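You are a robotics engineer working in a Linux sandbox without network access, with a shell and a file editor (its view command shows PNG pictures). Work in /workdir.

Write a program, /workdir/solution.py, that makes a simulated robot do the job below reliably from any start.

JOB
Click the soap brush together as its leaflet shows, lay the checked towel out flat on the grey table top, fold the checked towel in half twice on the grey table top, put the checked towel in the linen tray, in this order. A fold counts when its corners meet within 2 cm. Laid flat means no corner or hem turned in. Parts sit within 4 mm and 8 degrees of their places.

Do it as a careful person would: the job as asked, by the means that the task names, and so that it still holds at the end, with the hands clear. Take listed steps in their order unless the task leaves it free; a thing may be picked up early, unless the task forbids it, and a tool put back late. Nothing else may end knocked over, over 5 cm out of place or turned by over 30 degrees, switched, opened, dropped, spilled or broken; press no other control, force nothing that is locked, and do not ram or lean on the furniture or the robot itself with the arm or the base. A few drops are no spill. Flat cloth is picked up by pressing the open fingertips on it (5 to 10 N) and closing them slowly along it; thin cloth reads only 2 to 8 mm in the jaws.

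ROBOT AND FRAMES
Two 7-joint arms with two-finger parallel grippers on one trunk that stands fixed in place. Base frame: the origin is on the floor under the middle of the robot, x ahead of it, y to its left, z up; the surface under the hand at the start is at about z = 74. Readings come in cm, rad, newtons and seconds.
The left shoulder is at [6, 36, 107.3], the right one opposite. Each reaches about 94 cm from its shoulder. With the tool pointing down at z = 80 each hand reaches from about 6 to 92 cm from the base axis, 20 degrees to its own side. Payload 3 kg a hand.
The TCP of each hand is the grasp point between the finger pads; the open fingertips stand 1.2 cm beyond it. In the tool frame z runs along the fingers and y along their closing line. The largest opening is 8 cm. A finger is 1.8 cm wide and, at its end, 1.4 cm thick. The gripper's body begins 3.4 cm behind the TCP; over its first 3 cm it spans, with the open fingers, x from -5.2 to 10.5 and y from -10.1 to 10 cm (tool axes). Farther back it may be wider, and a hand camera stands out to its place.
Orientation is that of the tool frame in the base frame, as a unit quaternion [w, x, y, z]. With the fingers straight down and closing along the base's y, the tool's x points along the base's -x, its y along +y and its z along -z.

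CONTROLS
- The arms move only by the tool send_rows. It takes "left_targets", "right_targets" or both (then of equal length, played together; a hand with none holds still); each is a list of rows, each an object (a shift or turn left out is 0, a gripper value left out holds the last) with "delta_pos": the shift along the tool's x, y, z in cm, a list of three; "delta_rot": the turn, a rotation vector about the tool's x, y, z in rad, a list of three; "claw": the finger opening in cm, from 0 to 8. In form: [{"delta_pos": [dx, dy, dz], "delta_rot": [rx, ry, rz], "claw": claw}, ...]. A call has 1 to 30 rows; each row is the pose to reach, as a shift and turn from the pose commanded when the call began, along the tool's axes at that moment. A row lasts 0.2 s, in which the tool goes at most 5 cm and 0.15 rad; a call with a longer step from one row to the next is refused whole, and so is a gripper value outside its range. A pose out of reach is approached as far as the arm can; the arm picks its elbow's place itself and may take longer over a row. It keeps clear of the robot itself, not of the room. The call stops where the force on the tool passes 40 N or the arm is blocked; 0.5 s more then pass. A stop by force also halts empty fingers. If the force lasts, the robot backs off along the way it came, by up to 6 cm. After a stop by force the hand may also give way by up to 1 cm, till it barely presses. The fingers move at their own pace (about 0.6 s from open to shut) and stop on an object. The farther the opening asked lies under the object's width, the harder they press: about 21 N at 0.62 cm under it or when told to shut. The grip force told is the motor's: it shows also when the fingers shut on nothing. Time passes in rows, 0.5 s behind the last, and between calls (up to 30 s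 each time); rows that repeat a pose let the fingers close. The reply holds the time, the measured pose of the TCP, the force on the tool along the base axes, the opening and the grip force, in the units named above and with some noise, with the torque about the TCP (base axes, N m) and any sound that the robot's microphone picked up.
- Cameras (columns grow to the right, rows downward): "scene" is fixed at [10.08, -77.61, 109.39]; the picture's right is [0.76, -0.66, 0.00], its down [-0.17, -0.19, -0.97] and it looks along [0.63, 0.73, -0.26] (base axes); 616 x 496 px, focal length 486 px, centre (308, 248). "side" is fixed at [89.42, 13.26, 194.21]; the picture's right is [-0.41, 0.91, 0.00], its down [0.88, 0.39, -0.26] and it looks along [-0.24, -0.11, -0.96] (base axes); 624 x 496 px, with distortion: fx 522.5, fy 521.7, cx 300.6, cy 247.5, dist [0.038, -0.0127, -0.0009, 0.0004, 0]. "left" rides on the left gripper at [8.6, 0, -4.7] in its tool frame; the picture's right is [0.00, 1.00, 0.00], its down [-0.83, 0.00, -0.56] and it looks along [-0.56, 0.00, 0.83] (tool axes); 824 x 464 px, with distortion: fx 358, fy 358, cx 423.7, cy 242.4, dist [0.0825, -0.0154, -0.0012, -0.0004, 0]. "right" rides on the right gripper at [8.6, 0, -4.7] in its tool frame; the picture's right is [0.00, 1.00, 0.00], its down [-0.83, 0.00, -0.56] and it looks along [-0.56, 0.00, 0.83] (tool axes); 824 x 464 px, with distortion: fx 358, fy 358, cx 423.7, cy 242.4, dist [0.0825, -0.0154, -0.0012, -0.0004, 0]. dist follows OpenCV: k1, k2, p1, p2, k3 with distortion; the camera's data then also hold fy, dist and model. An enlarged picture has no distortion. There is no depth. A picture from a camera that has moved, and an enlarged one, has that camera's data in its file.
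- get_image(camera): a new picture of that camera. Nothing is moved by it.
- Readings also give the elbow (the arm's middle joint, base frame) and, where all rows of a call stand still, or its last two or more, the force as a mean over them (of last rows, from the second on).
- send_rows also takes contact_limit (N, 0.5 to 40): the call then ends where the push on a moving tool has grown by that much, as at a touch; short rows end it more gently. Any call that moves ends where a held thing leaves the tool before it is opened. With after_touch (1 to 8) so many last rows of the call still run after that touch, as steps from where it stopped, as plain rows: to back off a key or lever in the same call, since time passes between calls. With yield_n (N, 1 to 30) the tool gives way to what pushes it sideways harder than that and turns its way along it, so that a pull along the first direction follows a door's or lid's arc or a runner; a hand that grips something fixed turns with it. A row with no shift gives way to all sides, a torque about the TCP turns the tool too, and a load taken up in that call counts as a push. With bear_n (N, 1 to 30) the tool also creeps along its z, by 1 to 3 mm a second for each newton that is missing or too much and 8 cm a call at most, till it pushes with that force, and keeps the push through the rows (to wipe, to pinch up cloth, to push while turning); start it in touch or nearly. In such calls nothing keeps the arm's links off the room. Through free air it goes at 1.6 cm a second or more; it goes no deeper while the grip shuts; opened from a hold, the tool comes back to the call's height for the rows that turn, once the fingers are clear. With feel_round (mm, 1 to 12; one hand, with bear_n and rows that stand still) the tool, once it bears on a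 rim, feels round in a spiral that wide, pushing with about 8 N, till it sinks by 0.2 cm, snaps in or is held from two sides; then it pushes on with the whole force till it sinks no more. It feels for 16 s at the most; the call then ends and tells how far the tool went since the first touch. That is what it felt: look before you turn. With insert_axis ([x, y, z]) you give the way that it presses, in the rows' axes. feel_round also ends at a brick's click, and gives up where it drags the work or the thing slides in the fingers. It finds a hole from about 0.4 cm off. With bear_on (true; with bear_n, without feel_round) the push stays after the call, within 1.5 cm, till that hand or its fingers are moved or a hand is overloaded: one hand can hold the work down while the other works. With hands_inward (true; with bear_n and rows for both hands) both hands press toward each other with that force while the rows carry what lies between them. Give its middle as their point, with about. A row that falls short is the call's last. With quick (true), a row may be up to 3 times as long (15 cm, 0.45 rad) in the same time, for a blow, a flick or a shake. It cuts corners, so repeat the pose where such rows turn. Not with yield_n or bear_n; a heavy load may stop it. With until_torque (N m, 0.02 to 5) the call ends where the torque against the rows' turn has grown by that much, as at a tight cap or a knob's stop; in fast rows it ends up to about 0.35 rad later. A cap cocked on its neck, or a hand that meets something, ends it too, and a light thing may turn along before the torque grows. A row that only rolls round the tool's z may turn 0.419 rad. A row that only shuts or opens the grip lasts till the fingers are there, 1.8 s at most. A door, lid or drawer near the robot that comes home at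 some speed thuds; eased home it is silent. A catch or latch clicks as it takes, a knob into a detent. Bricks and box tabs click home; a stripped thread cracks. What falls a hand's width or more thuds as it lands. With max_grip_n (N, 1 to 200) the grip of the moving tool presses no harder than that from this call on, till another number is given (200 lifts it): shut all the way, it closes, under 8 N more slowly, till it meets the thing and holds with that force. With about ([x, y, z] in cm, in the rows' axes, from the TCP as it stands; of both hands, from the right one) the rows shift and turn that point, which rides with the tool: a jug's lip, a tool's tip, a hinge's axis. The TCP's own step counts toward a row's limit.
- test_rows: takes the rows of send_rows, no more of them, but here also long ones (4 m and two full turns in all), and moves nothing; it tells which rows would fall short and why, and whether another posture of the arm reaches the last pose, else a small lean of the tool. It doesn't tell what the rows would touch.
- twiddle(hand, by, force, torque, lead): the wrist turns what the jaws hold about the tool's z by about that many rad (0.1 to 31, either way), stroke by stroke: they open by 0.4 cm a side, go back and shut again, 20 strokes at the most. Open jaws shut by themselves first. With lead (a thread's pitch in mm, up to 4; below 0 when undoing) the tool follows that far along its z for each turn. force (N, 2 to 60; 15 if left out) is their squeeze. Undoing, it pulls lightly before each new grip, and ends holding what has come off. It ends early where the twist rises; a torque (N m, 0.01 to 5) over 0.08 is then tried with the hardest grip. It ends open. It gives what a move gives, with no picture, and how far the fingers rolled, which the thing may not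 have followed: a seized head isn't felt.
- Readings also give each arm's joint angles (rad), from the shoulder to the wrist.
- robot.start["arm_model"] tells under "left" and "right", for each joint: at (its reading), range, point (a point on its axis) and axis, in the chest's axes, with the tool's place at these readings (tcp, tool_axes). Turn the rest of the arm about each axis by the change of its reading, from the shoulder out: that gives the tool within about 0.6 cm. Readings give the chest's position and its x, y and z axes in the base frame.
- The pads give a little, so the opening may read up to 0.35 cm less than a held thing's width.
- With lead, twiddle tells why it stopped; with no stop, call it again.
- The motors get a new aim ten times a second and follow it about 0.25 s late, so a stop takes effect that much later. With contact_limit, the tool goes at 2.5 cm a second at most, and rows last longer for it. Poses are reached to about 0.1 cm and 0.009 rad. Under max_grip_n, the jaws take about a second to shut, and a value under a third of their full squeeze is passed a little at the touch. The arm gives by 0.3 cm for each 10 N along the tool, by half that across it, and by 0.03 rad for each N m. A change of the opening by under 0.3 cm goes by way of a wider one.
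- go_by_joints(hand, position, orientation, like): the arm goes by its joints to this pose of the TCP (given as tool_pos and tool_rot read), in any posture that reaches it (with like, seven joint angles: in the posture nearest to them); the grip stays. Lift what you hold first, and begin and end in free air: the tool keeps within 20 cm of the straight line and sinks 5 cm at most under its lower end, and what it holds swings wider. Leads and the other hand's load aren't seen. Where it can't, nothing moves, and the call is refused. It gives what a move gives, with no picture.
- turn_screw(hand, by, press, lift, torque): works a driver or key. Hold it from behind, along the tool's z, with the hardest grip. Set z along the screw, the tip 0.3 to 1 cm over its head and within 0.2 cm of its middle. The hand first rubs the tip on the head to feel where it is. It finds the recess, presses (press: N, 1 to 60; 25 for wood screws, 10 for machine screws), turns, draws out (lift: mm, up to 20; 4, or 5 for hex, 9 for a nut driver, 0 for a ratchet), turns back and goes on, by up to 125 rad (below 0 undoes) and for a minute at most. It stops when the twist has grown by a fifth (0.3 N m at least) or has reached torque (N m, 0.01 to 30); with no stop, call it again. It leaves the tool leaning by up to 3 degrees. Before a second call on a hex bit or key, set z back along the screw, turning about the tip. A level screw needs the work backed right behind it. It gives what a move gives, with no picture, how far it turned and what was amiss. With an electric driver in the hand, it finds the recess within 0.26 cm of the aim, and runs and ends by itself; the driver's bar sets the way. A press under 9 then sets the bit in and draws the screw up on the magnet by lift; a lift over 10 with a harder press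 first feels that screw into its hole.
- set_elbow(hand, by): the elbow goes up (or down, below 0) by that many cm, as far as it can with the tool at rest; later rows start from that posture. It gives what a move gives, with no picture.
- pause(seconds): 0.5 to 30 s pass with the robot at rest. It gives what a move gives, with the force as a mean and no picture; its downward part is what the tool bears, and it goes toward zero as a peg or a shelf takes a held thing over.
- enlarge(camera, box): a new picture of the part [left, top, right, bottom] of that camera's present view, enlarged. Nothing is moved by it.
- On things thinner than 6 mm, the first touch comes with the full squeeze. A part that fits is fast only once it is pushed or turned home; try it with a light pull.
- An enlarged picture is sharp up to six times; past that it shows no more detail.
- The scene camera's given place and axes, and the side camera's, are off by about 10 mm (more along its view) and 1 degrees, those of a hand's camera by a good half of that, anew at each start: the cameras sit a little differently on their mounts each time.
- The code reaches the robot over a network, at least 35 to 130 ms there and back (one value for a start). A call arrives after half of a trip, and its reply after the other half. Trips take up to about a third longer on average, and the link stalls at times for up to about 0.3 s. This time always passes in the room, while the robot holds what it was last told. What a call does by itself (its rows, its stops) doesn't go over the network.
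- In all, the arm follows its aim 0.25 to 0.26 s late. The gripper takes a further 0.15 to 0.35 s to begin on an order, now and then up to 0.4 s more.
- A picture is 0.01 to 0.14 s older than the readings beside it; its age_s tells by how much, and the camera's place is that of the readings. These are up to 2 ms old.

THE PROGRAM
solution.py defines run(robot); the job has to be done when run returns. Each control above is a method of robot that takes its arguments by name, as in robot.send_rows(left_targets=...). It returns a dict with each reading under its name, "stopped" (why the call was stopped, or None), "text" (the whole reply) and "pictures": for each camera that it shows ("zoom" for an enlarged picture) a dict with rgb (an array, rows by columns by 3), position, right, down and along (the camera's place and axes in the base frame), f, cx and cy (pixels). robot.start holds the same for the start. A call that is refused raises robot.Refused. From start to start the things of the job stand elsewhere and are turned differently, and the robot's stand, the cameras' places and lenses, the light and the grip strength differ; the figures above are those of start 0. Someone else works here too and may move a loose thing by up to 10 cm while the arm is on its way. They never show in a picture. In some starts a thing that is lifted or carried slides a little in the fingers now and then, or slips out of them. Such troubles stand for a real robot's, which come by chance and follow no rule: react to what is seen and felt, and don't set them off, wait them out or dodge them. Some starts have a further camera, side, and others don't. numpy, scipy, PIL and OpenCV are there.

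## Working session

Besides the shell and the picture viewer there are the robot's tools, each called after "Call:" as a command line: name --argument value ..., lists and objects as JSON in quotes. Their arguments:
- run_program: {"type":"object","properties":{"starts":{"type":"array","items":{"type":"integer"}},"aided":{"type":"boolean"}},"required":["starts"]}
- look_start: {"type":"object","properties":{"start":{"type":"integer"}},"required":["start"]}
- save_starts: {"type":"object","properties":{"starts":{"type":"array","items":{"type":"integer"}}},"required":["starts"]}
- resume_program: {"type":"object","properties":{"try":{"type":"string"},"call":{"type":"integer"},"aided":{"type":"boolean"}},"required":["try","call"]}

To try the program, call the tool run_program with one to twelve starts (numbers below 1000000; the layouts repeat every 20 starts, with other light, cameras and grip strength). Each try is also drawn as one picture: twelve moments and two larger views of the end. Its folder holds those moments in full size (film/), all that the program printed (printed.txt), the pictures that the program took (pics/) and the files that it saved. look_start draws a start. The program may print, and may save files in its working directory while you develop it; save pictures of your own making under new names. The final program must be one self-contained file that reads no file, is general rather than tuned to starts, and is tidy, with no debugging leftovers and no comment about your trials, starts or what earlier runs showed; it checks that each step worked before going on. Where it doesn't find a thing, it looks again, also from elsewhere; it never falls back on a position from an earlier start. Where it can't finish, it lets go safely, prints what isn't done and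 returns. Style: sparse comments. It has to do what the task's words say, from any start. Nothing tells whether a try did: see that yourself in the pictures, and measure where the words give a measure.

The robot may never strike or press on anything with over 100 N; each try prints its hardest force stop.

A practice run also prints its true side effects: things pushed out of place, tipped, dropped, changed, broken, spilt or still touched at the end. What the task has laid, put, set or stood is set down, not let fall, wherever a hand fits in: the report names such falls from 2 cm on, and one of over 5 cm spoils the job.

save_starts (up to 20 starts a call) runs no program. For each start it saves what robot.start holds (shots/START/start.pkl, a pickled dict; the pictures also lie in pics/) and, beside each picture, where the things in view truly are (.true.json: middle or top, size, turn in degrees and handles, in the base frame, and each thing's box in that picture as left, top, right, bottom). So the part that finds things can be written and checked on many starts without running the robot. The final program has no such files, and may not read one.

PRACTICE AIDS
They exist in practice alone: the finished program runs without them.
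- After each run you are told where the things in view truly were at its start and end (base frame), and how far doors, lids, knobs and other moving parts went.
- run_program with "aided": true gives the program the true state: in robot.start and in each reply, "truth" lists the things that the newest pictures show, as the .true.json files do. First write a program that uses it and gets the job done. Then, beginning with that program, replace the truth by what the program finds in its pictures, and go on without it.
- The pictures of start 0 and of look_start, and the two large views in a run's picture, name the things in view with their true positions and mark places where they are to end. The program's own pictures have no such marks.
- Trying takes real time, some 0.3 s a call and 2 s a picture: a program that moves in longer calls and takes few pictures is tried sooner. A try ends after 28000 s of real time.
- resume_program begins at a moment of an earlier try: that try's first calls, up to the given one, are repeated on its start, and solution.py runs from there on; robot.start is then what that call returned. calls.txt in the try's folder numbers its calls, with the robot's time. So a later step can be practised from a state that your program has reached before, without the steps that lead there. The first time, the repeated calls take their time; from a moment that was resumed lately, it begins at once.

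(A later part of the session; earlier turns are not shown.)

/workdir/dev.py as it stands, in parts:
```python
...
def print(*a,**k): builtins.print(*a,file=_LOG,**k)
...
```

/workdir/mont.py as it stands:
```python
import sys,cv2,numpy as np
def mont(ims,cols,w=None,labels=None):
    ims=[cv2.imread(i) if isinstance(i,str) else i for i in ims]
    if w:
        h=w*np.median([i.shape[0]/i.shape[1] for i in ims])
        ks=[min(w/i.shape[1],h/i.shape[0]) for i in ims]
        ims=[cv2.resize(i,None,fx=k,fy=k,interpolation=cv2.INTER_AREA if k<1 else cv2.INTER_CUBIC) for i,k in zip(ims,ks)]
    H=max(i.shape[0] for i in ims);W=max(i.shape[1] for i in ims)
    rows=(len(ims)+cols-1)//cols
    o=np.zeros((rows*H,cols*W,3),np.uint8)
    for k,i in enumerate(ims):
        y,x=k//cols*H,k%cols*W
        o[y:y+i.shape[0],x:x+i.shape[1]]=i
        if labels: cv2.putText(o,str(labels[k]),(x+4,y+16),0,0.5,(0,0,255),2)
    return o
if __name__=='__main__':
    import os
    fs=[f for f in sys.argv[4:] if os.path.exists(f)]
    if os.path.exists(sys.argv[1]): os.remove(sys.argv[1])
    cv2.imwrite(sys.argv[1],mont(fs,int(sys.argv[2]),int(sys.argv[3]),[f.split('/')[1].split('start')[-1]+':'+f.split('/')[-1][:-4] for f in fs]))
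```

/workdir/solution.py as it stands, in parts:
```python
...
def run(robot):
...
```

```bash
cd /workdir && cat solution.py && grep -n "^def " exp.py && cat tw.sh cyc.sh mm.sh pl.sh ed.py && sed -n '/^def staged/,/^def /p' exp.py
```

```text
exec(open('/workdir/dev.py').read()); exec(open('/workdir/exp.py').read())
@guarded
def run(robot):
    SHOW.clear(); R,A,E=prime(robot); T=Towel(A,E,load_site()); v=variant()
    h=Sheet(T.see('right',T.room,(23,32),0.2).outline); hand,inward='right',bearing(h.left); print('CYCLE',v)
    S=lambda x:T.stance(hand,h.middle+x*h.ahead,inward,True,8,math.pi-inward)
    def stroke(a,b,press): A.send({hand:[(*A.pose(hand),w) for w in [a,a,*np.linspace(a,b,7)[1:],b]]},bear_n=press,max_grip_n=15)
    def shut(x,dz): A.go(hand,S(x)[0]+dz*UP,speed=8); A.grip([hand],0,max_grip_n=15); print('   >',x,A.width(hand))
    x0=0 if v==0 else -0.8
    T.touch({hand:S(x0)},4,2.2); stroke(8,3.2 if v==0 else 3.5,5); A.go(hand,A.pos(hand)+0.4*UP)
    if v==0:
        for x in (0,0.5,1,-0.5,-1,-1.5): shut(x,0.6); A.grip([hand],3.5)
        shut(-0.8,0.6)
    elif v==1:
        shut(x0,0.6); A.grip([hand],8); A.go(hand,S(x0)[0]+0.35*UP); stroke(8,5.2,3); shut(x0,1.3)
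    elif v==2:
        shut(x0,0.6); A.go(hand,S(x0)[0]+4.5*UP,speed=8); A.go(hand,S(x0)[0]+2.6*UP,speed=8); A.grip([hand],2.6); shut(x0,1.3)
    else: shut(x0,0.6)
    T.twist[hand]=S(x0)[2]; T.carry(T.rise([hand],22),speed=15); print('   >',A.width(hand)); hangdraw(R,T)
1:def tsheet():
4:def look(T,tag):
6:def stance(T,hand,way,v):
13:def both(T,ahead,span,height,sl):
15:def cycle(R,T,way,vs,rel,pic=False):
30:def tq(A,h): return (A.rot(h).T@np.array(A.last[h+'_wrist_torque']))[0]
31:def trypinch(R,T,ways,v,press,mode):
44:def layers(axis):
47:def tray(R,T,pack,along,depth,opening,rel):
62:def closeup(T,hand,p,d=24,yaw=0,pitch=-0.2):
64:def smooth(R,T,h,v):
77:def blunt(c,h):
81:def rub(R,T,c,h,depth,run):
89:def relay(R,T,c,hem,way,path):
98:def rub(R,T,c,h,depth,run,back,op=6,press=4,where=None):
105:def fold2(R,T,strip,op,bias):
113:def scoop(R,T,pack,edge,op,share,way,path,press=8):
128:def cornerof(h,k):
131:def dig(R,T,h,k,depth,path):
139:def iron(R,T,h,k,z):
144:def rep(R,tag):
146:def iron1(R,T,h,k,z):
152:def hang(R,T,c,hem,ahead=0):
159:def shake(T,offs):
162:def flip(R,T,c,slant,end=14.2):
170:def skim(T,paths,z,op=0.5):
177:def comb(T,hand,strokes,hold,z,op=0.5,press=None,quarter=False):
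190:def ends(R):
192:def restretch(R,T):
198:def nip(R,T,off,ops,press,lift=7):
208:def midfold(R,T,strip,op,press,x=-0.5):
216:def endscoop(R,T,strip,op,out,roll,press):
225:def zfold(R,T,strip,end):
233:def rolled(T,hand,place,z,yaw,direction,roll):
236:def midgrab(R,T,strip,op,press,x=-0.5,y=0,grip=40):
246:def land(R,T,name,pic=False):
252:def relift(T,name):
255:def section(R,T,off,op,press,step,x=1.1):
263:def frontcam(T,p):
265:def frontpic(T,p,z0=-0.5,z1=5,half=5):
267:def staged(R,T,strip,op,press,w1,dz,grip=15,x=-0.5,pics=True,step=0.7):
280:def finish(R,T):
282:def gather(R,T,strip,strokes,dz,xg=-0.5,pics=True,grip=15):
298:def hangdraw(R,T,path=None,pic=True):
303:def rescoop(T,pack):
#!/bin/bash
cd /workdir; for d in runs/$1_start${2:-*}; do echo "== $d $(tail -12 $d/log.txt | grep -oE '\[[0-9]+\|[0-9.]+\]' | tail -1)"; sed -n '/RES room/,$p' $d/log.txt | grep -E "^STAGE|^RES|   > |Error|Failed:|reach|passed its|other arm|unwind" | sed -E 's/^([0-9]+) \[[^]]*\] ([a-z_<]*).*(out of reach|passed its limit|other arm).*/\1 \2 \3/; s/^([0-9]+) .*(unwind).*/\1 \2/; s/np.float64//g; s/(\.[0-9])[0-9]{3,}/\1/g; s/pinched //; s/corner \[/c[/; s/^   > //; s/\. / /g; s/\.\]/]/g; s/passed its limit/40N/' | tr -s ' ' | tr '\n' ';' | sed 's/STAGE/\n S/g'; echo; done
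#!/bin/bash
cd /workdir; d=$(ls -d runs/$1_*); grep -E "^CYCLE|^STAGE|LOST|   > |rror|reach|passed its|force on the tool" $d/log.txt | sed -E 's/^([0-9]+) \[[^]]*\] ([a-z_<]*).*(out of reach|force on the tool).*/\1 \2 \3/; s/np.float64//g; s/pinched True/p/; s/^   > //; s/.left.: //; s/.right.: //; s/d02.*//' | tr -s ' ' | tr '\n' ';' | sed 's/CYCLE/\nC/g'; echo
#!/bin/bash
# mm.sh cols w RUN...
cd /workdir; c=$1; w=$2; shift 2; fs=""; for r in "$@"; do ./cyc.sh $r; for f in $(ls runs/${r}_*/d/*.png | grep -vE "prime|_rep_|_ends_|_midfold_sc|_endscoop_sc" | awk '{a[NR]=$0} END{for(i=1+'${SKIP:-0}';i<=NR;i++) print a[i]}'); do p=${f%.png}_plan.jpg; [ -f $p ] && fs="$fs $p" || fs="$fs $f"; done; done; python3 mont.py v/a.jpg $c $w $fs; date
#!/bin/bash
# pl.sh RUN cols width start:call,call ...
cd /workdir; r=$1; c=$2; w=$3; shift 3; fs=""; for a in "$@"; do for k in $(echo ${a#*:} | tr ',' ' '); do fs="$fs $(ls runs/${r}_start${a%:*}/d/$(printf %03d $((10#$k)))_*plan.jpg)"; done; done; python3 mont.py v/a.jpg $c $w $fs
import re
class F:
    def __init__(s,n): s.p='/workdir/src/'+n+'.py'; s.s=open(s.p).read()
    def __enter__(s): return s
    def __exit__(s,t,*a):
        if t is None: open(s.p,'w').write(s.s)
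    def r(s,a,b,n=1):
        assert a in s.s,a; s.s=s.s.replace(a,b,n)
    def m(s,name,new,ind='    '):
        m=re.search(r'^'+ind+'def '+name+r'\(.*?\n(?=\n+ {0,%d}\S|\Z)'%len(ind),s.s,re.S|re.M); assert m,name
        s.s=s.s[:m.start()]+new.lstrip('\n')+s.s[m.end()+(0 if new else 1):]
def staged(R,T,strip,op,press,w1,dz,grip=15,x=-0.5,pics=True,step=0.7):
    A=T.arms; hand,inward="right",bearing(strip.left); C0=own(R); p=strip.middle+x*strip.ahead
    s=T.stance(hand,p,inward,True,op,math.pi-inward); T.touch({hand:s},press,2.2); z0=A.pos(hand)[2]
    if pics: frontcam(T,p)
    A.send({hand:[(*A.pose(hand),v) for v in [*np.arange(op-step,w1+0.3,-step),w1,w1]]},bear_n=press,max_grip_n=grip); ws=[A.width(hand)]
    if pics: frontpic(T,p)
    if dz is not None:
        A.go(hand,at(A.pos(hand),75.2+dz)); A.grip([hand],0,max_grip_n=grip); ws.append(A.width(hand))
        if pics: frontpic(T,p)
    T.twist[hand]=s[2]; mv=((own(R)-C0)[:,:2]@strip.left).round(1)
    T.carry(T.rise([hand],4),speed=10); ws.append(A.width(hand))
    if pics: frontpic(T,p,0,8,7); A.go('left',A.pos('left')+[0,15,15],T.aside('left'))
    T.carry(T.rise([hand],18),speed=15); ws.append(A.width(hand)); print('   > z',round(z0-75.2,2),'w',ws,'moved',mv)
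def finish(R,T):
```

```bash
cd /workdir && ./tw.sh 084 60 | cut -c1-400 | head -12; ./tw.sh 084 79 | cut -c1-400 | head -8; ls runs/084_start79/d/*plan.jpg | head -8; ls runs/084_start65/d/*plan.jpg | head -6;  sed -n '/^def restretch/,/^def nip/p;/^def hangdraw/,/^def rescoop/p' exp.py
```

```text
== runs/084_start60 [1563|886.5]
RES room [61 9];
 S -1 @118 open 0.23;hems [];r 0.2;hang r 59.5;c[-3 9] 0.33;l 1.39;span 54.52;weave 37;c[ 9 -6] 0.16;r 0.29;span 38.93;
 S -1 @153 mid[-1 0] L[43.7 41.1] W[33 32.2] r1.6 b0.5 a0.895 open 0.88;smooth;
 S -1 @160 mid[-1 0] L[43.7 43 ] W[32.9 32.8] r0.6 b0.2 a0.920 open 0.91;smooth;
 S -1 @167 mid[-1 0] L[43.6 43.1] W[32.9 33.3] r0.4 b0.2 a0.929 open 0.92;hems [((2.0), 1), ((1.1), -1)];l 0.28 r 0.25;lay -1 True;span 37.98;
 S -1 @179 mid[2 2] L[43.8 40.8] W[32.9 33.4] r2.5 b0.8 a0.895 open 0.88;smooth;
 S -1 @186 mid[2 1] L[44.1 43 ] W[33.1 33 ] r1.5 b0.5 a0.922 open 0.91;smooth;
 S -1 @193 mid[2 0] L[43.9 44.3] W[32.4 33 ] r1.3 b0.3 a0.939 open 0.93;hems [((1.1), -1)];l 0.21 r 0.32;lay -1 False;span 39.66;
 S -1 @205 mid[-1 -2] L[43.7 44.9] W[31.5 32 ] r2.6 b2.7 a0.901 open 0.88;skim 1 2.7 0;
 S -1 @211 open 0.87;hems [((1.4), -1)];l 0.32 r 0.28;lay -1 True;span 41.19;
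 S -1 @223 mid[ 2 -1] L[43.5 42.6] W[26.9 27.2] r2.5 b2.6 a0.726 open 0.7;hems [((2.2), 1)];227 slide<pinch 40N;l 0.43 r 0.33;lay 1 False;span 40.26;
== runs/084_start79 [1732|932.9]
RES room [71 -1];
 S -1 @111 open 0.24;hems [];r 0.21;hang r 60.85;c[-9 4] 0.49;l 0.41;span 53.82;weave 36;c[ 9 -5] 0.16;r 0.29;span 37.98;
 S -1 @146 mid[-1 1] L[43.8 41.6] W[32.4 32.4] r1.6 b0.6 a0.896 open 0.88;smooth;
 S -1 @153 mid[-1 1] L[43.7 43.9] W[32.5 33.2] r1.3 b0.3 a0.932 open 0.91;smooth;
 S -1 @160 mid[-0 1] L[44.2 43.6] W[32.3 33.3] r1.3 b0.4 a0.929 open 0.91;hems [((2.0), 1), ((1.0), -1)];l 0.31 r 0.21;lay -1 True;span 38.14;
 S -1 @172 open 0.84;hems [((2.2), 1)];l 0.3 r 0.24;lay 1 False;span 39.65;
 S -1 @184 mid[-2 -1] L[44.7 44.2] W[33.1 32.9] r1.0 b0.6 a0.946 open 0.93;smooth;
runs/084_start79/d/021_begin_right_plan.jpg
runs/084_start79/d/111_find_right_plan.jpg
runs/084_start79/d/122_peek_left_plan.jpg
runs/084_start79/d/134_peek_right_plan.jpg
runs/084_start79/d/146_find_right_plan.jpg
runs/084_start79/d/153_find_right_plan.jpg
runs/084_start79/d/160_find_right_plan.jpg
runs/084_start79/d/172_find_right_plan.jpg
runs/084_start65/d/021_begin_right_plan.jpg
runs/084_start65/d/115_find_right_plan.jpg
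runs/084_start65/d/126_peek_left_plan.jpg
runs/084_start65/d/138_peek_right_plan.jpg
runs/084_start65/d/150_find_right_plan.jpg
runs/084_start65/d/157_find_right_plan.jpg
def restretch(R,T):
    A=T.arms; l,r=ends(R); u=unit(l-r); w=-left_of(u); gap=(47.6-dist(l,r))/2
    A.move(T.rise(HANDS,8))
    T.touch({h:T.stance(h,p+7.5*w-SIDE[h]*3*u,bearing(-SIDE[h]*u),False,8) for h,p in zip(HANDS,(l,r))},5)
    T.slide({h:[(k*gap*SIDE[h]*u,8) for k in (0.15,0.3,0.45,0.6,0.75,0.9,1,1)] for h in HANDS},5)
    A.move(T.rise(HANDS,12),{'left':T.aside('left')})
def nip(R,T,off,ops,press,lift=7):
def hangdraw(R,T,path=None,pic=True):
    A=T.arms; o=np.array([T.site.front,T.room[1]-3]); path=path or [(-9,26),(-9,7),(6,6),(18,4),(24.5,2)]
    L=[{'right':T.holding('right',o+[a,0],z,math.pi)} for a,z in path]; T.carry(L[0],speed=15,hold=4)
    if pic: sidepic(R,A.pos('right')-12*UP,15)
    own(R); layers(heading(0)); T.carry(*L[1:],speed=12); T.release(['right'],5); c,h=look(T,'b'); layers(heading(0)); return h
def rescoop(T,pack):
```

```bash
cd /workdir && ./pl.sh 084 3 560 79:122,134,146 65:126,138,150 60:129,141,153
```

```text
(no output)
```

View /workdir/v/a.jpg

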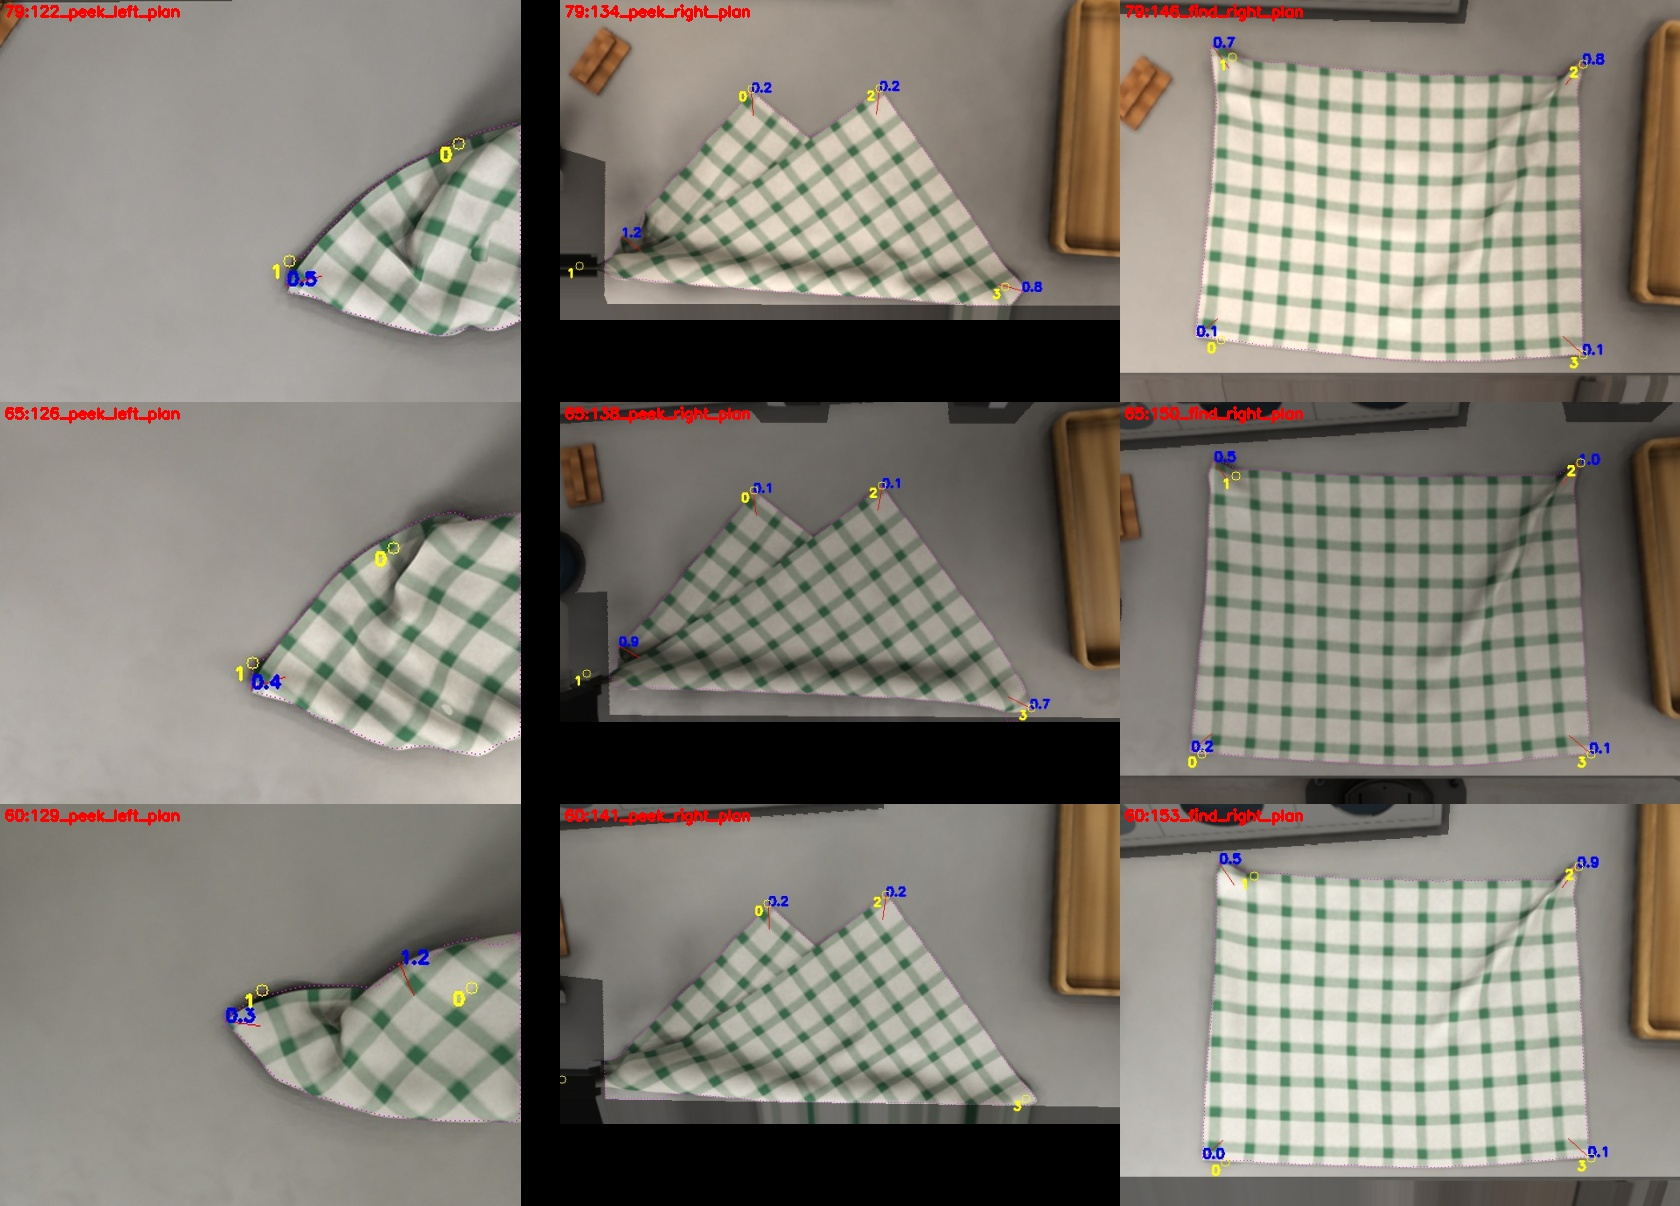

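```bash
cd /workdir && ./tw.sh 084 | grep -A1 "weave" | grep -v "^--" | sed -E 's/.*(hang [lr] [0-9.]+;c[^;]*;([^;]*;){1,3}span [0-9.]+;weave.*)/\1/; s/^ S.*(L\[.*) open.*/      => \1/; s/^ S.* (open [0-9.]+).*/      => \1/' | cut -c1-170; grep -l "slipped" runs/*/log.txt | wc -l; grep -h -B2 "slipped" runs/0[6-9]*/log.txt | cut -c1-230 | head -30
```

```text
hang r 59.5;c[-3 9] 0.33;l 1.39;span 54.52;weave 37;c[ 9 -6] 0.16;r 0.29;span 38.93;
      => L[43.7 41.1] W[33 32.2] r1.6 b0.5 a0.895
hang r 53.65;c[-6 13] 0.33;l 0.4;span 54.61;weave 36;c[ 9 -8] 0.22;r 0.28;span 41.99;
      => L[46.8 45.4] W[33 32.5] r1.0 b0.8 a0.972
hang l 51.55;c[-11 -9] 0.38;r 0.28;span 54.37;weave 33;c[ 9 -7] 0.26;r 0.28;span 39.66;
      => open 0.86
hang r 48.25;c[10 12] 0.35;l 0.35;span 49.53;weave 27;c[ 10 -10] 0.16;r 0.26;span 43.24;
      => open 0.85
hang r 54.4;c[-8 14] 0.2;l 0.25;span 53.36;weave 31;c[ 9 -10] 0.2;r 0.24;span 44.46;
hang r 53.2;c[-2 13] 0.71;l 0.0;c[-2 13] 0.47;l 0.25;span 51.8;weave 51;c[-15 -25] 0.17;r 0.31;c[10 10] 0.27;l 0.32;span 42.05;
      => open 0.81
hang l 50.5;c[ 6 -18] 0.3;r 0.27;span 56.55;weave 46;c[ 8 -8] 0.08;r 0.21;c[ 4 11] 0.94;LOST no room for the hand;180 stand_over<find other arm;181 unwind;182 unwind;
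hang r 52.15;c[5 8] 0.93;l 0.24;span 53.18;weave 37;c[ 3 -8] 0.21;r 0.27;span 39.63;
      => open 0.87
hang r 52.6;c[-9 11] 0.19;l 0.28;span 53.62;weave 50;c[-17 -26] 1.06;r 0.38;c[6 6] 0.91;l 0.26;span 35.35;
      => L[43.5 40.9] W[33.1 32 ] r1.8 b2.2 a0.885
hang l 52.75;c[ -2 -15] 0.23;r 0.28;span 57.13;weave 28;c[ 5 -10] 0.77;r 0.25;span 41.2;
      => L[46.9 43.6] W[31.2 32.8] r2.5 b1.1 a0.940
hang r 58.0;c[-9 7] 0.41;l 0.36;span 54.18;weave 36;c[ 9 -5] 0.1;r 0.31;span 38.88;
      => L[45.1 41.8] W[32.8 32.3] r1.3 b0.5 a0.918
hang l 52.6;c[ 1 -14] 0.17;r 0.0;c[ 0 -14] 0.38;r 0.25;span 52.41;weave 28;c[11 -8] 0.17;r 0.26;span 42.41;
      => L[46.9 46.2] W[33.9 32.3] r3.4 b3.9 a0.899
hang l 56.35;c[ -6 -11] 0.35;r 0.34;span 52.18;weave 34;c[ 9 -11] 0.15;r 0.17;span 42.31;
      => L[46.7 44.6] W[31.5 33.2] r2.2 b1.5 a0.962
hang l 53.5;c[ 4 -8] 0.7;r 0.15;span 48.07;weave 68;c[-15 -24] 0.52;r 0.31;c[6 5] 0.72;l 0.26;span 39.47;<run_path>.Failed: the towel does not come to lie as it should;
== runs/084_start69 [2874|1400.4]
hang r 52.3;c[3 9] 0.2;l 0.02;c[4 9] 0.27;l 0.25;span 50.26;weave 43;c[-15 -21] 1.2;r 1.22;c[4 8] 0.13;l 0.28;span 42.02;
      => L[42.4 42.9] W[32.4 33 ] r1.3 b1.4 a0.903
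hang r 55.45;c[-4 12] 0.5;l 0.0;c[-1 11] 0.58;l 0.23;span 50.92;weave 35;c[11 -8] 0.22;r 0.26;span 40.27;
      => L[46.9 44.2] W[32.9 32.2] r1.6 b0.6 a0.966
hang r 49.0;c[-5 10] 0.78;l 0.36;span 49.28;weave 32;c[ 6 -6] 0.2;r 0.27;span 39.9;
      => open 0.4
hang r 54.55;c[ 4 11] 0.7;l 0.26;span 55.33;weave 42;c[ 5 -10] 0.8;r 0.02;c[ 5 -9] 0.79;r 0.22;span 39.81;
hang r 54.7;c[ 2 11] 0.29;l 0.3;span 57.09;weave 53;c[-14 -26] 1.04;511 slide<pinch 40N;r 0.35;c[6 7] 0.51;l 0.41;span 34.65;
hang r 56.65;c[-1 11] 0.47;l 0.43;span 50.94;weave 32;c[ 6 -4] 0.98;r 0.28;span 36.26;
hang l 53.95;c[ -4 -10] 0.27;r 0.23;span 56.47;weave 32;c[ 6 -7] 0.87;r 0.02;c[ 7 -7] 0.55;r 0.23;span 41.05;626 unwind;
      => L[46.5 45.3] W[32.1 32.8] r1.6 b2.0 a0.965
hang r 60.85;c[-5 1] 0.48;l 0.32;span 46.55;weave 43;c[-18 -20] 0.14;139 slide<pinch 40N;r 0.27;c[15 12] 0.23;l 0.27;span 41.86;155 unwind;
      => L[46.7 44.7] W[31.9 32.8] r1.3 b0.7 a0.962
hang l 54.7;c[ -7 -11] 0.39;r 0.24;span 52.11;weave 41;c[ 3 -12] 0.14;r 0.17;span 41.57;
      => L[47 45.1] W[32.2 33.3] r1.0 b0.8 a0.977
hang l 51.4;c[-12 -10] 0.26;r 0.3;span 54.57;weave 29;c[ 8 -12] 0.77;r 0.23;span 45.16;417 unwind;
      => L[47.1 47 ] W[26.9 28.5] r0.6 b0.3 a0.842
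hang l 51.4;c[ 5 -13] 0.23;r 0.27;span 56.49;weave 42;c[-13 -27] 0.45;159 slide<pinch 40N;r 0.26;c[ 6 10] 0.16;l 0.26;span 41.85;
      => L[46.7 44 ] W[32.1 32.4] r1.6 b0.7 a0.946
hang l 55.0;c[ -6 -13] 0.54;r 0.28;span 56.93;weave 27;c[ 4 -6] 0.56;r 0.0;c[ 4 -4] 0.64;r 0.2;span 39.64;
      => L[46.6 44 ] W[31.6 31 ] r2.1 b2.7 a0.936
hang r 56.5;c[2 8] 0.35;l 0.21;span 51.95;weave 46;c[-13 -23] 0.65;r 0.48;c[11 10] 0.16;l 0.27;span 41.84;
      => open 0.82
hang r 58.75;c[6 4] 0.57;l 0.41;span 55.67;weave 46;c[-14 -24] 0.19;r 0.37;c[ 8 12] 0.24;l 0.33;span 41.36;527 unwind;
      => L[46.3 44.1] W[31.3 29.5] r1.4 b0.8 a0.899
hang r 55.3;c[-9 12] 0.52;l 0.4;span 54.26;weave 37;c[ 9 -6] 0.1;r 0.27;span 39.27;
      => L[43.9 41.7] W[32.3 32.9] r1.3 b0.6 a0.905
hang l 49.75;c[-15 -9] 0.55;r 0.27;span 47.33;weave 16;c[ 6 -16] 0.25;r 0.39;span 46.9;LOST these are not neighbouring corners;
      => open 0.25
hang r 55.3;c[-7 12] 0.21;l 0.42;span 55.5;weave 52;c[ 4 -11] 0.92;r 0.24;c[ 6 12] 0.77;LOST no room for the hand;388 stand_over<find other arm;389 unwind;390 unwind;
hang r 53.2;c[-9 14] 0.64;l 0.28;span 50.29;weave 32;c[ 7 -11] 0.45;r 0.26;span 40.65;
      => open 0.8
hang r 55.15;c[ 4 10] 0.47;l 0.37;span 48.94;weave 46;c[-14 -24] 0.47;539 slide<pinch 40N;r 0.32;c[ 8 10] 0.83;l 0.27;span 41.3;<run_path>.Failed: the towel does not come
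== runs/084_start74 [1746|920.3]
hang r 56.95;c[-6 13] 0.38;l 0.27;span 56.63;weave 32;c[10 -9] 0.06;r 0.29;span 42.85;
      => L[46.9 44.1] W[32.5 32.3] r1.6 b0.5 a0.958
hang l 54.85;c[ 1 -2] 0.55;r 0.55;span 51.39;weave 46;c[-17 -24] 1.23;228 slide<pinch 40N;r 1.0;c[10 9] 0.28;l 0.27;span 42.67;
      => L[44.1 42.9] W[32.5 32.7] r1.5 b0.9 a0.915
hang l 55.6;c[-5 -8] 0.39;r 0.25;span 54.88;weave 32;c[ 9 -6] 0.28;r 0.25;span 40.75;
      => L[46.8 45.1] W[33.1 32.2] r1.3 b1.5 a0.973
hang r 60.85;c[-9 4] 0.49;l 0.41;span 53.82;weave 36;c[ 9 -5] 0.16;r 0.29;span 37.98;
      => L[43.8 41.6] W[32.4 32.4] r1.6 b0.6 a0.896
hang l 54.85;c[ -3 -11] 0.92;r 0.97;span 49.97;weave 43;c[ 6 -9] 0.46;r 0.33;c[9 8] 0.14;LOST no room for the hand;270 stand_over<find other arm;271 unwind;272 unwind;
hang r 53.65;c[-6 9] 0.4;l 0.28;span 55.71;weave 35;c[ 7 -8] 0.46;r 0.22;span 41.38;
      => open 0.91
hang l 51.55;c[ -8 -16] 0.44;r 0.3;span 52.41;weave 48;c[-14 -29] 0.38;r 0.0;c[-14 -28] 0.17;r 0.23;c[7 7] 0.84;l 0.25;span 37.79;
      => L[44.2 44.1] W[32.6 33.4] r1.4 b2.0 a0.930
8
73 [80|91.2] fetch<mount l:[55.2,14.8,76.5] w5.11 g40 F[1,-1,0]
74 [82|93.1] hover<put_on l:[61.2,13.5,85.4] w0.0 g22 F[1,-1,0] stopped in row 7 (left hand): the held thing left the tool; the commanded pose is now the measured one
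   > LOST the chamber slipped out
```

```bash
cd /workdir && cat > tr.py <<'EOF'
import sys,re,subprocess
out=subprocess.run(['./tw.sh',*sys.argv[1:]],capture_output=True,text=True).stdout
for l in out.split('\n'):
    if l.startswith('=='): print('\n'+l.split('/')[1],end=' '); continue
    m=re.match(r' S (-?\d) @(\d+)',l)
    if not m: continue
    st=int(m[1]); o=re.search(r'open ([\d.]+)',l); a=re.search(r' a([\d.]+)',l); sp=re.search(r'SPREAD ([\d.]+)',l)
    s=f"({sp[1]})" if sp else f"{float((o or a or [0,0])[1])*100:.0f}"
    act='U' if 'hang' in l else 'F' if 'lay -1 True' in l else 'N' if 'lay -1' in l else 'A' if 'lay 1' in l else 's' if 'smooth' in l else 'k' if 'skim' in l else 'e' if 'ease' in l else 'O' if 'unfold' in l else '?'
    if st>=0: act=f'[{st}]'
    if 'LOST' in l: act+='!'
    print(s+act+(' DONE' if 'DONE' in l else '')+(' ERR' if 'Error' in l else ''),end=' ')
print()
EOF
python3 tr.py 084
```

```text
084_start60 [1563|886.5] 23U 88s 91s 92F 88s 91s 93N 88k 87F 70A 72A 76U 96s 98[0] 50[1]! 45U 86k 85F 83N 85s 91s 91A 
084_start61 [2030|1063.3] 22U 85k 85F 83N 93k 95s 96s 97A 97[0] 50[1]! 44U 57U 63U 81A 89k 91F 85k 86s 86s 86N 96k 97s 
084_start62 [1020|500.8] 24U! 58U 87k 98[0] 50[1] (1.5)[2] (1.5)[2] DONE 
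084_start63 [1262|753.8] 20U 86k 89s 91k 91s 91F 72A 90s 92s 91A 88s 91s 91A 88s 92s 90A 88s 92k 92s 91U 93s 96[0] 
084_start65 [673|402.5] 26U 89s 92s 93F 95s 97[0] 50[1] (1.5)[2] (1.5)[2] DONE 
084_start66 [1777|951.8] 23?! 24U 86k 87F 86s 89s 89?! 86?! 86?! 87N 98k 99s 98k 98s 99U 94k 95s 96[0] 49[1] (4.4)U! 15?! 16U 
084_start69 [2874|1400.4] 23U 88k 89s 90s 91?! 88?! 89F 70N 79U 95s 98[0] 50[1] (5.0)U! 14?! 15U 40U 48U 56U 73U 49U 95k 97s 
084_start70 [2009|1003.6] 21U 95s 97[0] 50[1]! 44?! 44U 95s 98[0] 50[1] (4.9)U! (4.9)?! (4.5)U! 12U! 14U 82?! 79?! 80F 79N 88k 88A 94s 97[0] 
084_start72 [2661|1189.3] 22U 93s 98[0] 50[1] (3.1)U! 19?! 19U! 12?! 12U! (6.9)U! 16U! 14?! 14U! 14U 92k 87U 82?! 82?! 82A 75U 88s 94s 
084_start73 [2241|1176.3] 24U 89s 92s 92F 91s 95s 97[0] 50[1]! 44U! 25U 62U! 54U 80F 80N 85A 94k 94s 97k 97s 99?! 94?! 95U 
084_start74 [1746|920.3] 21U 94s 97[0] 51[1] (6.0)U 90s 92k 98k 98s 98F 90k 91s 95s 95[0] 51[1] (4.7)U! 15U 95k 98s 98k 98s 98F 
084_start79 [1732|932.9] 24U 88s 91s 91F 84A 93s 95s 97[0] 51[1] 26U! 54U 91k 93s 96[0] 50[1] 27U! 15U 91k 92s 90k 90s 90F 
```

```bash
cd /workdir && ./tw.sh 084 | grep -E "open 0.9[789]" | grep "S -1" | cut -c1-140; python3 - <<'EOF'
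import json,glob,numpy as np
for s,c in ((66,272),(73,479),(74,258),(74,406)):
    f=glob.glob(f'/workdir/runs/084_start{s}/d/{c:03d}_*.json')[0]; d=json.load(open(f))
    t=[t for t in d['truth'] if t['name']=='checked towel'][0]; print(s,c,t['own_corners'])
EOF
./pl.sh 084 2 800 66:272 73:479 74:258,406
```

```text
 S -1 @248 mid[ 1 -2] L[46.4 46.5] W[33.4 32.1] r1.6 b0.8 a0.971 open 0.97;hems [((0.5), 1), ((0.7), -1)];l 0.3 r 0.29;lay 1 False;span 42.2
 S -1 @503 mid[-0 -0] L[45.4 47.3] W[32.8 32.8] r1.0 b1.4 a0.980 open 0.97;smooth;<run_path>.Failed: the towel does not come to lie as it sh
 S -1 @272 mid[-2 -0] L[45.5 47.1] W[33 32.5] r1.1 b1.5 a0.998 open 0.98;skim 0 1.47 -2;
 S -1 @278 mid[-2 -0] L[46.1 47 ] W[33.5 32.5] r1.3 b1.8 a1.003 open 0.99;smooth;
 S -1 @285 mid[-3 -0] L[47 47] W[33.5 33.2] r1.5 b1.9 a1.012 open 0.98;skim 0 1.91 -2;
 S -1 @291 mid[-3 -0] L[47.3 46.9] W[33.5 33.1] r1.6 b1.9 a1.012 open 0.98;smooth;
 S -1 @298 mid[-2 -0] L[47 47.4] W[33.2 33.3] r1.4 b1.6 a1.015 open 0.99;hems [((0.4), 1), ((1.0), -1)];r 0.28;hang r 51.55;c[ 5 14] 0.16;l 
 S -1 @637 mid[ 1 -3] L[47 46.7] W[32.6 33.4] r1.3 b1.9 a0.986 open 0.97;smooth;<run_path>.Failed: the towel does not come to lie as it shou
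 S -1 @479 mid[-1 -1] L[46.7 47.4] W[33.2 33.3] r0.9 b1.3 a1.008 open 0.97;skim 0 1.29 -2;
 S -1 @485 mid[-1 -1] L[46.7 47.4] W[33.2 33.3] r1.0 b1.2 a1.008 open 0.97;smooth;
 S -1 @492 mid[-1 -1] L[47.1 47.1] W[33.2 33.4] r1.3 b1.5 a1.008 open 0.99;hems [((1.0), 1), ((0.9), -1)];l 0.01 r 0.28;LOST the pinch did n
 S -1 @258 mid[ 2 -3] L[47.1 47.5] W[33.2 33.3] r1.9 b2.5 a1.008 open 0.98;skim 2 2.46 None;
 S -1 @261 mid[ 2 -3] L[47.1 47.4] W[33.3 33.2] r1.8 b2.4 a1.008 open 0.98;smooth;
 S -1 @268 mid[ 2 -3] L[47.4 47.3] W[33 33.2] r1.8 b2.4 a1.006 open 0.98;hems [((0.6), 1), ((0.4), -1)];l 0.21 r 0.26;lay -1 True;span 40.4;
 S -1 @406 mid[2 3] L[46.9 47 ] W[33.3 33 ] r1.3 b1.6 a0.998 open 0.98;smooth;
 S -1 @413 mid[2 4] L[47 46.7] W[33.2 33.3] r1.2 b1.4 a0.999 open 0.98;skim 1 1.42 1;
 S -1 @419 mid[2 4] L[46.9 46.9] W[33.3 33.2] r1.4 b1.7 a1.000 open 0.98;smooth;
 S -1 @426 mid[2 4] L[46.7 47.1] W[33.2 33.4] r1.3 b1.9 a1.003 open 0.98;hems [((1.8), 1), ((0.8), -1)];l 0.24 r 0.24;lay -1 True;span 41.18
66 272 [[85.3, 29.7, 74.2], [53.6, 27.7, 74.1], [52.3, -16.1, 74.5], [84.8, -17.8, 74.1]]
73 479 [[44.4, -28.5, 75.0], [76.7, -27.6, 74.8], [76.5, 19.0, 74.1], [45.3, 17.0, 76.3]]
74 258 [[42.6, -30.4, 74.7], [71.8, -26.2, 74.1], [72.6, 18.6, 74.7], [40.3, 16.6, 74.1]]
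74 406 [[43.2, 24.1, 74.1], [75.3, 21.5, 74.1], [72.9, -24.2, 74.2], [40.2, -22.4, 74.3]]
```

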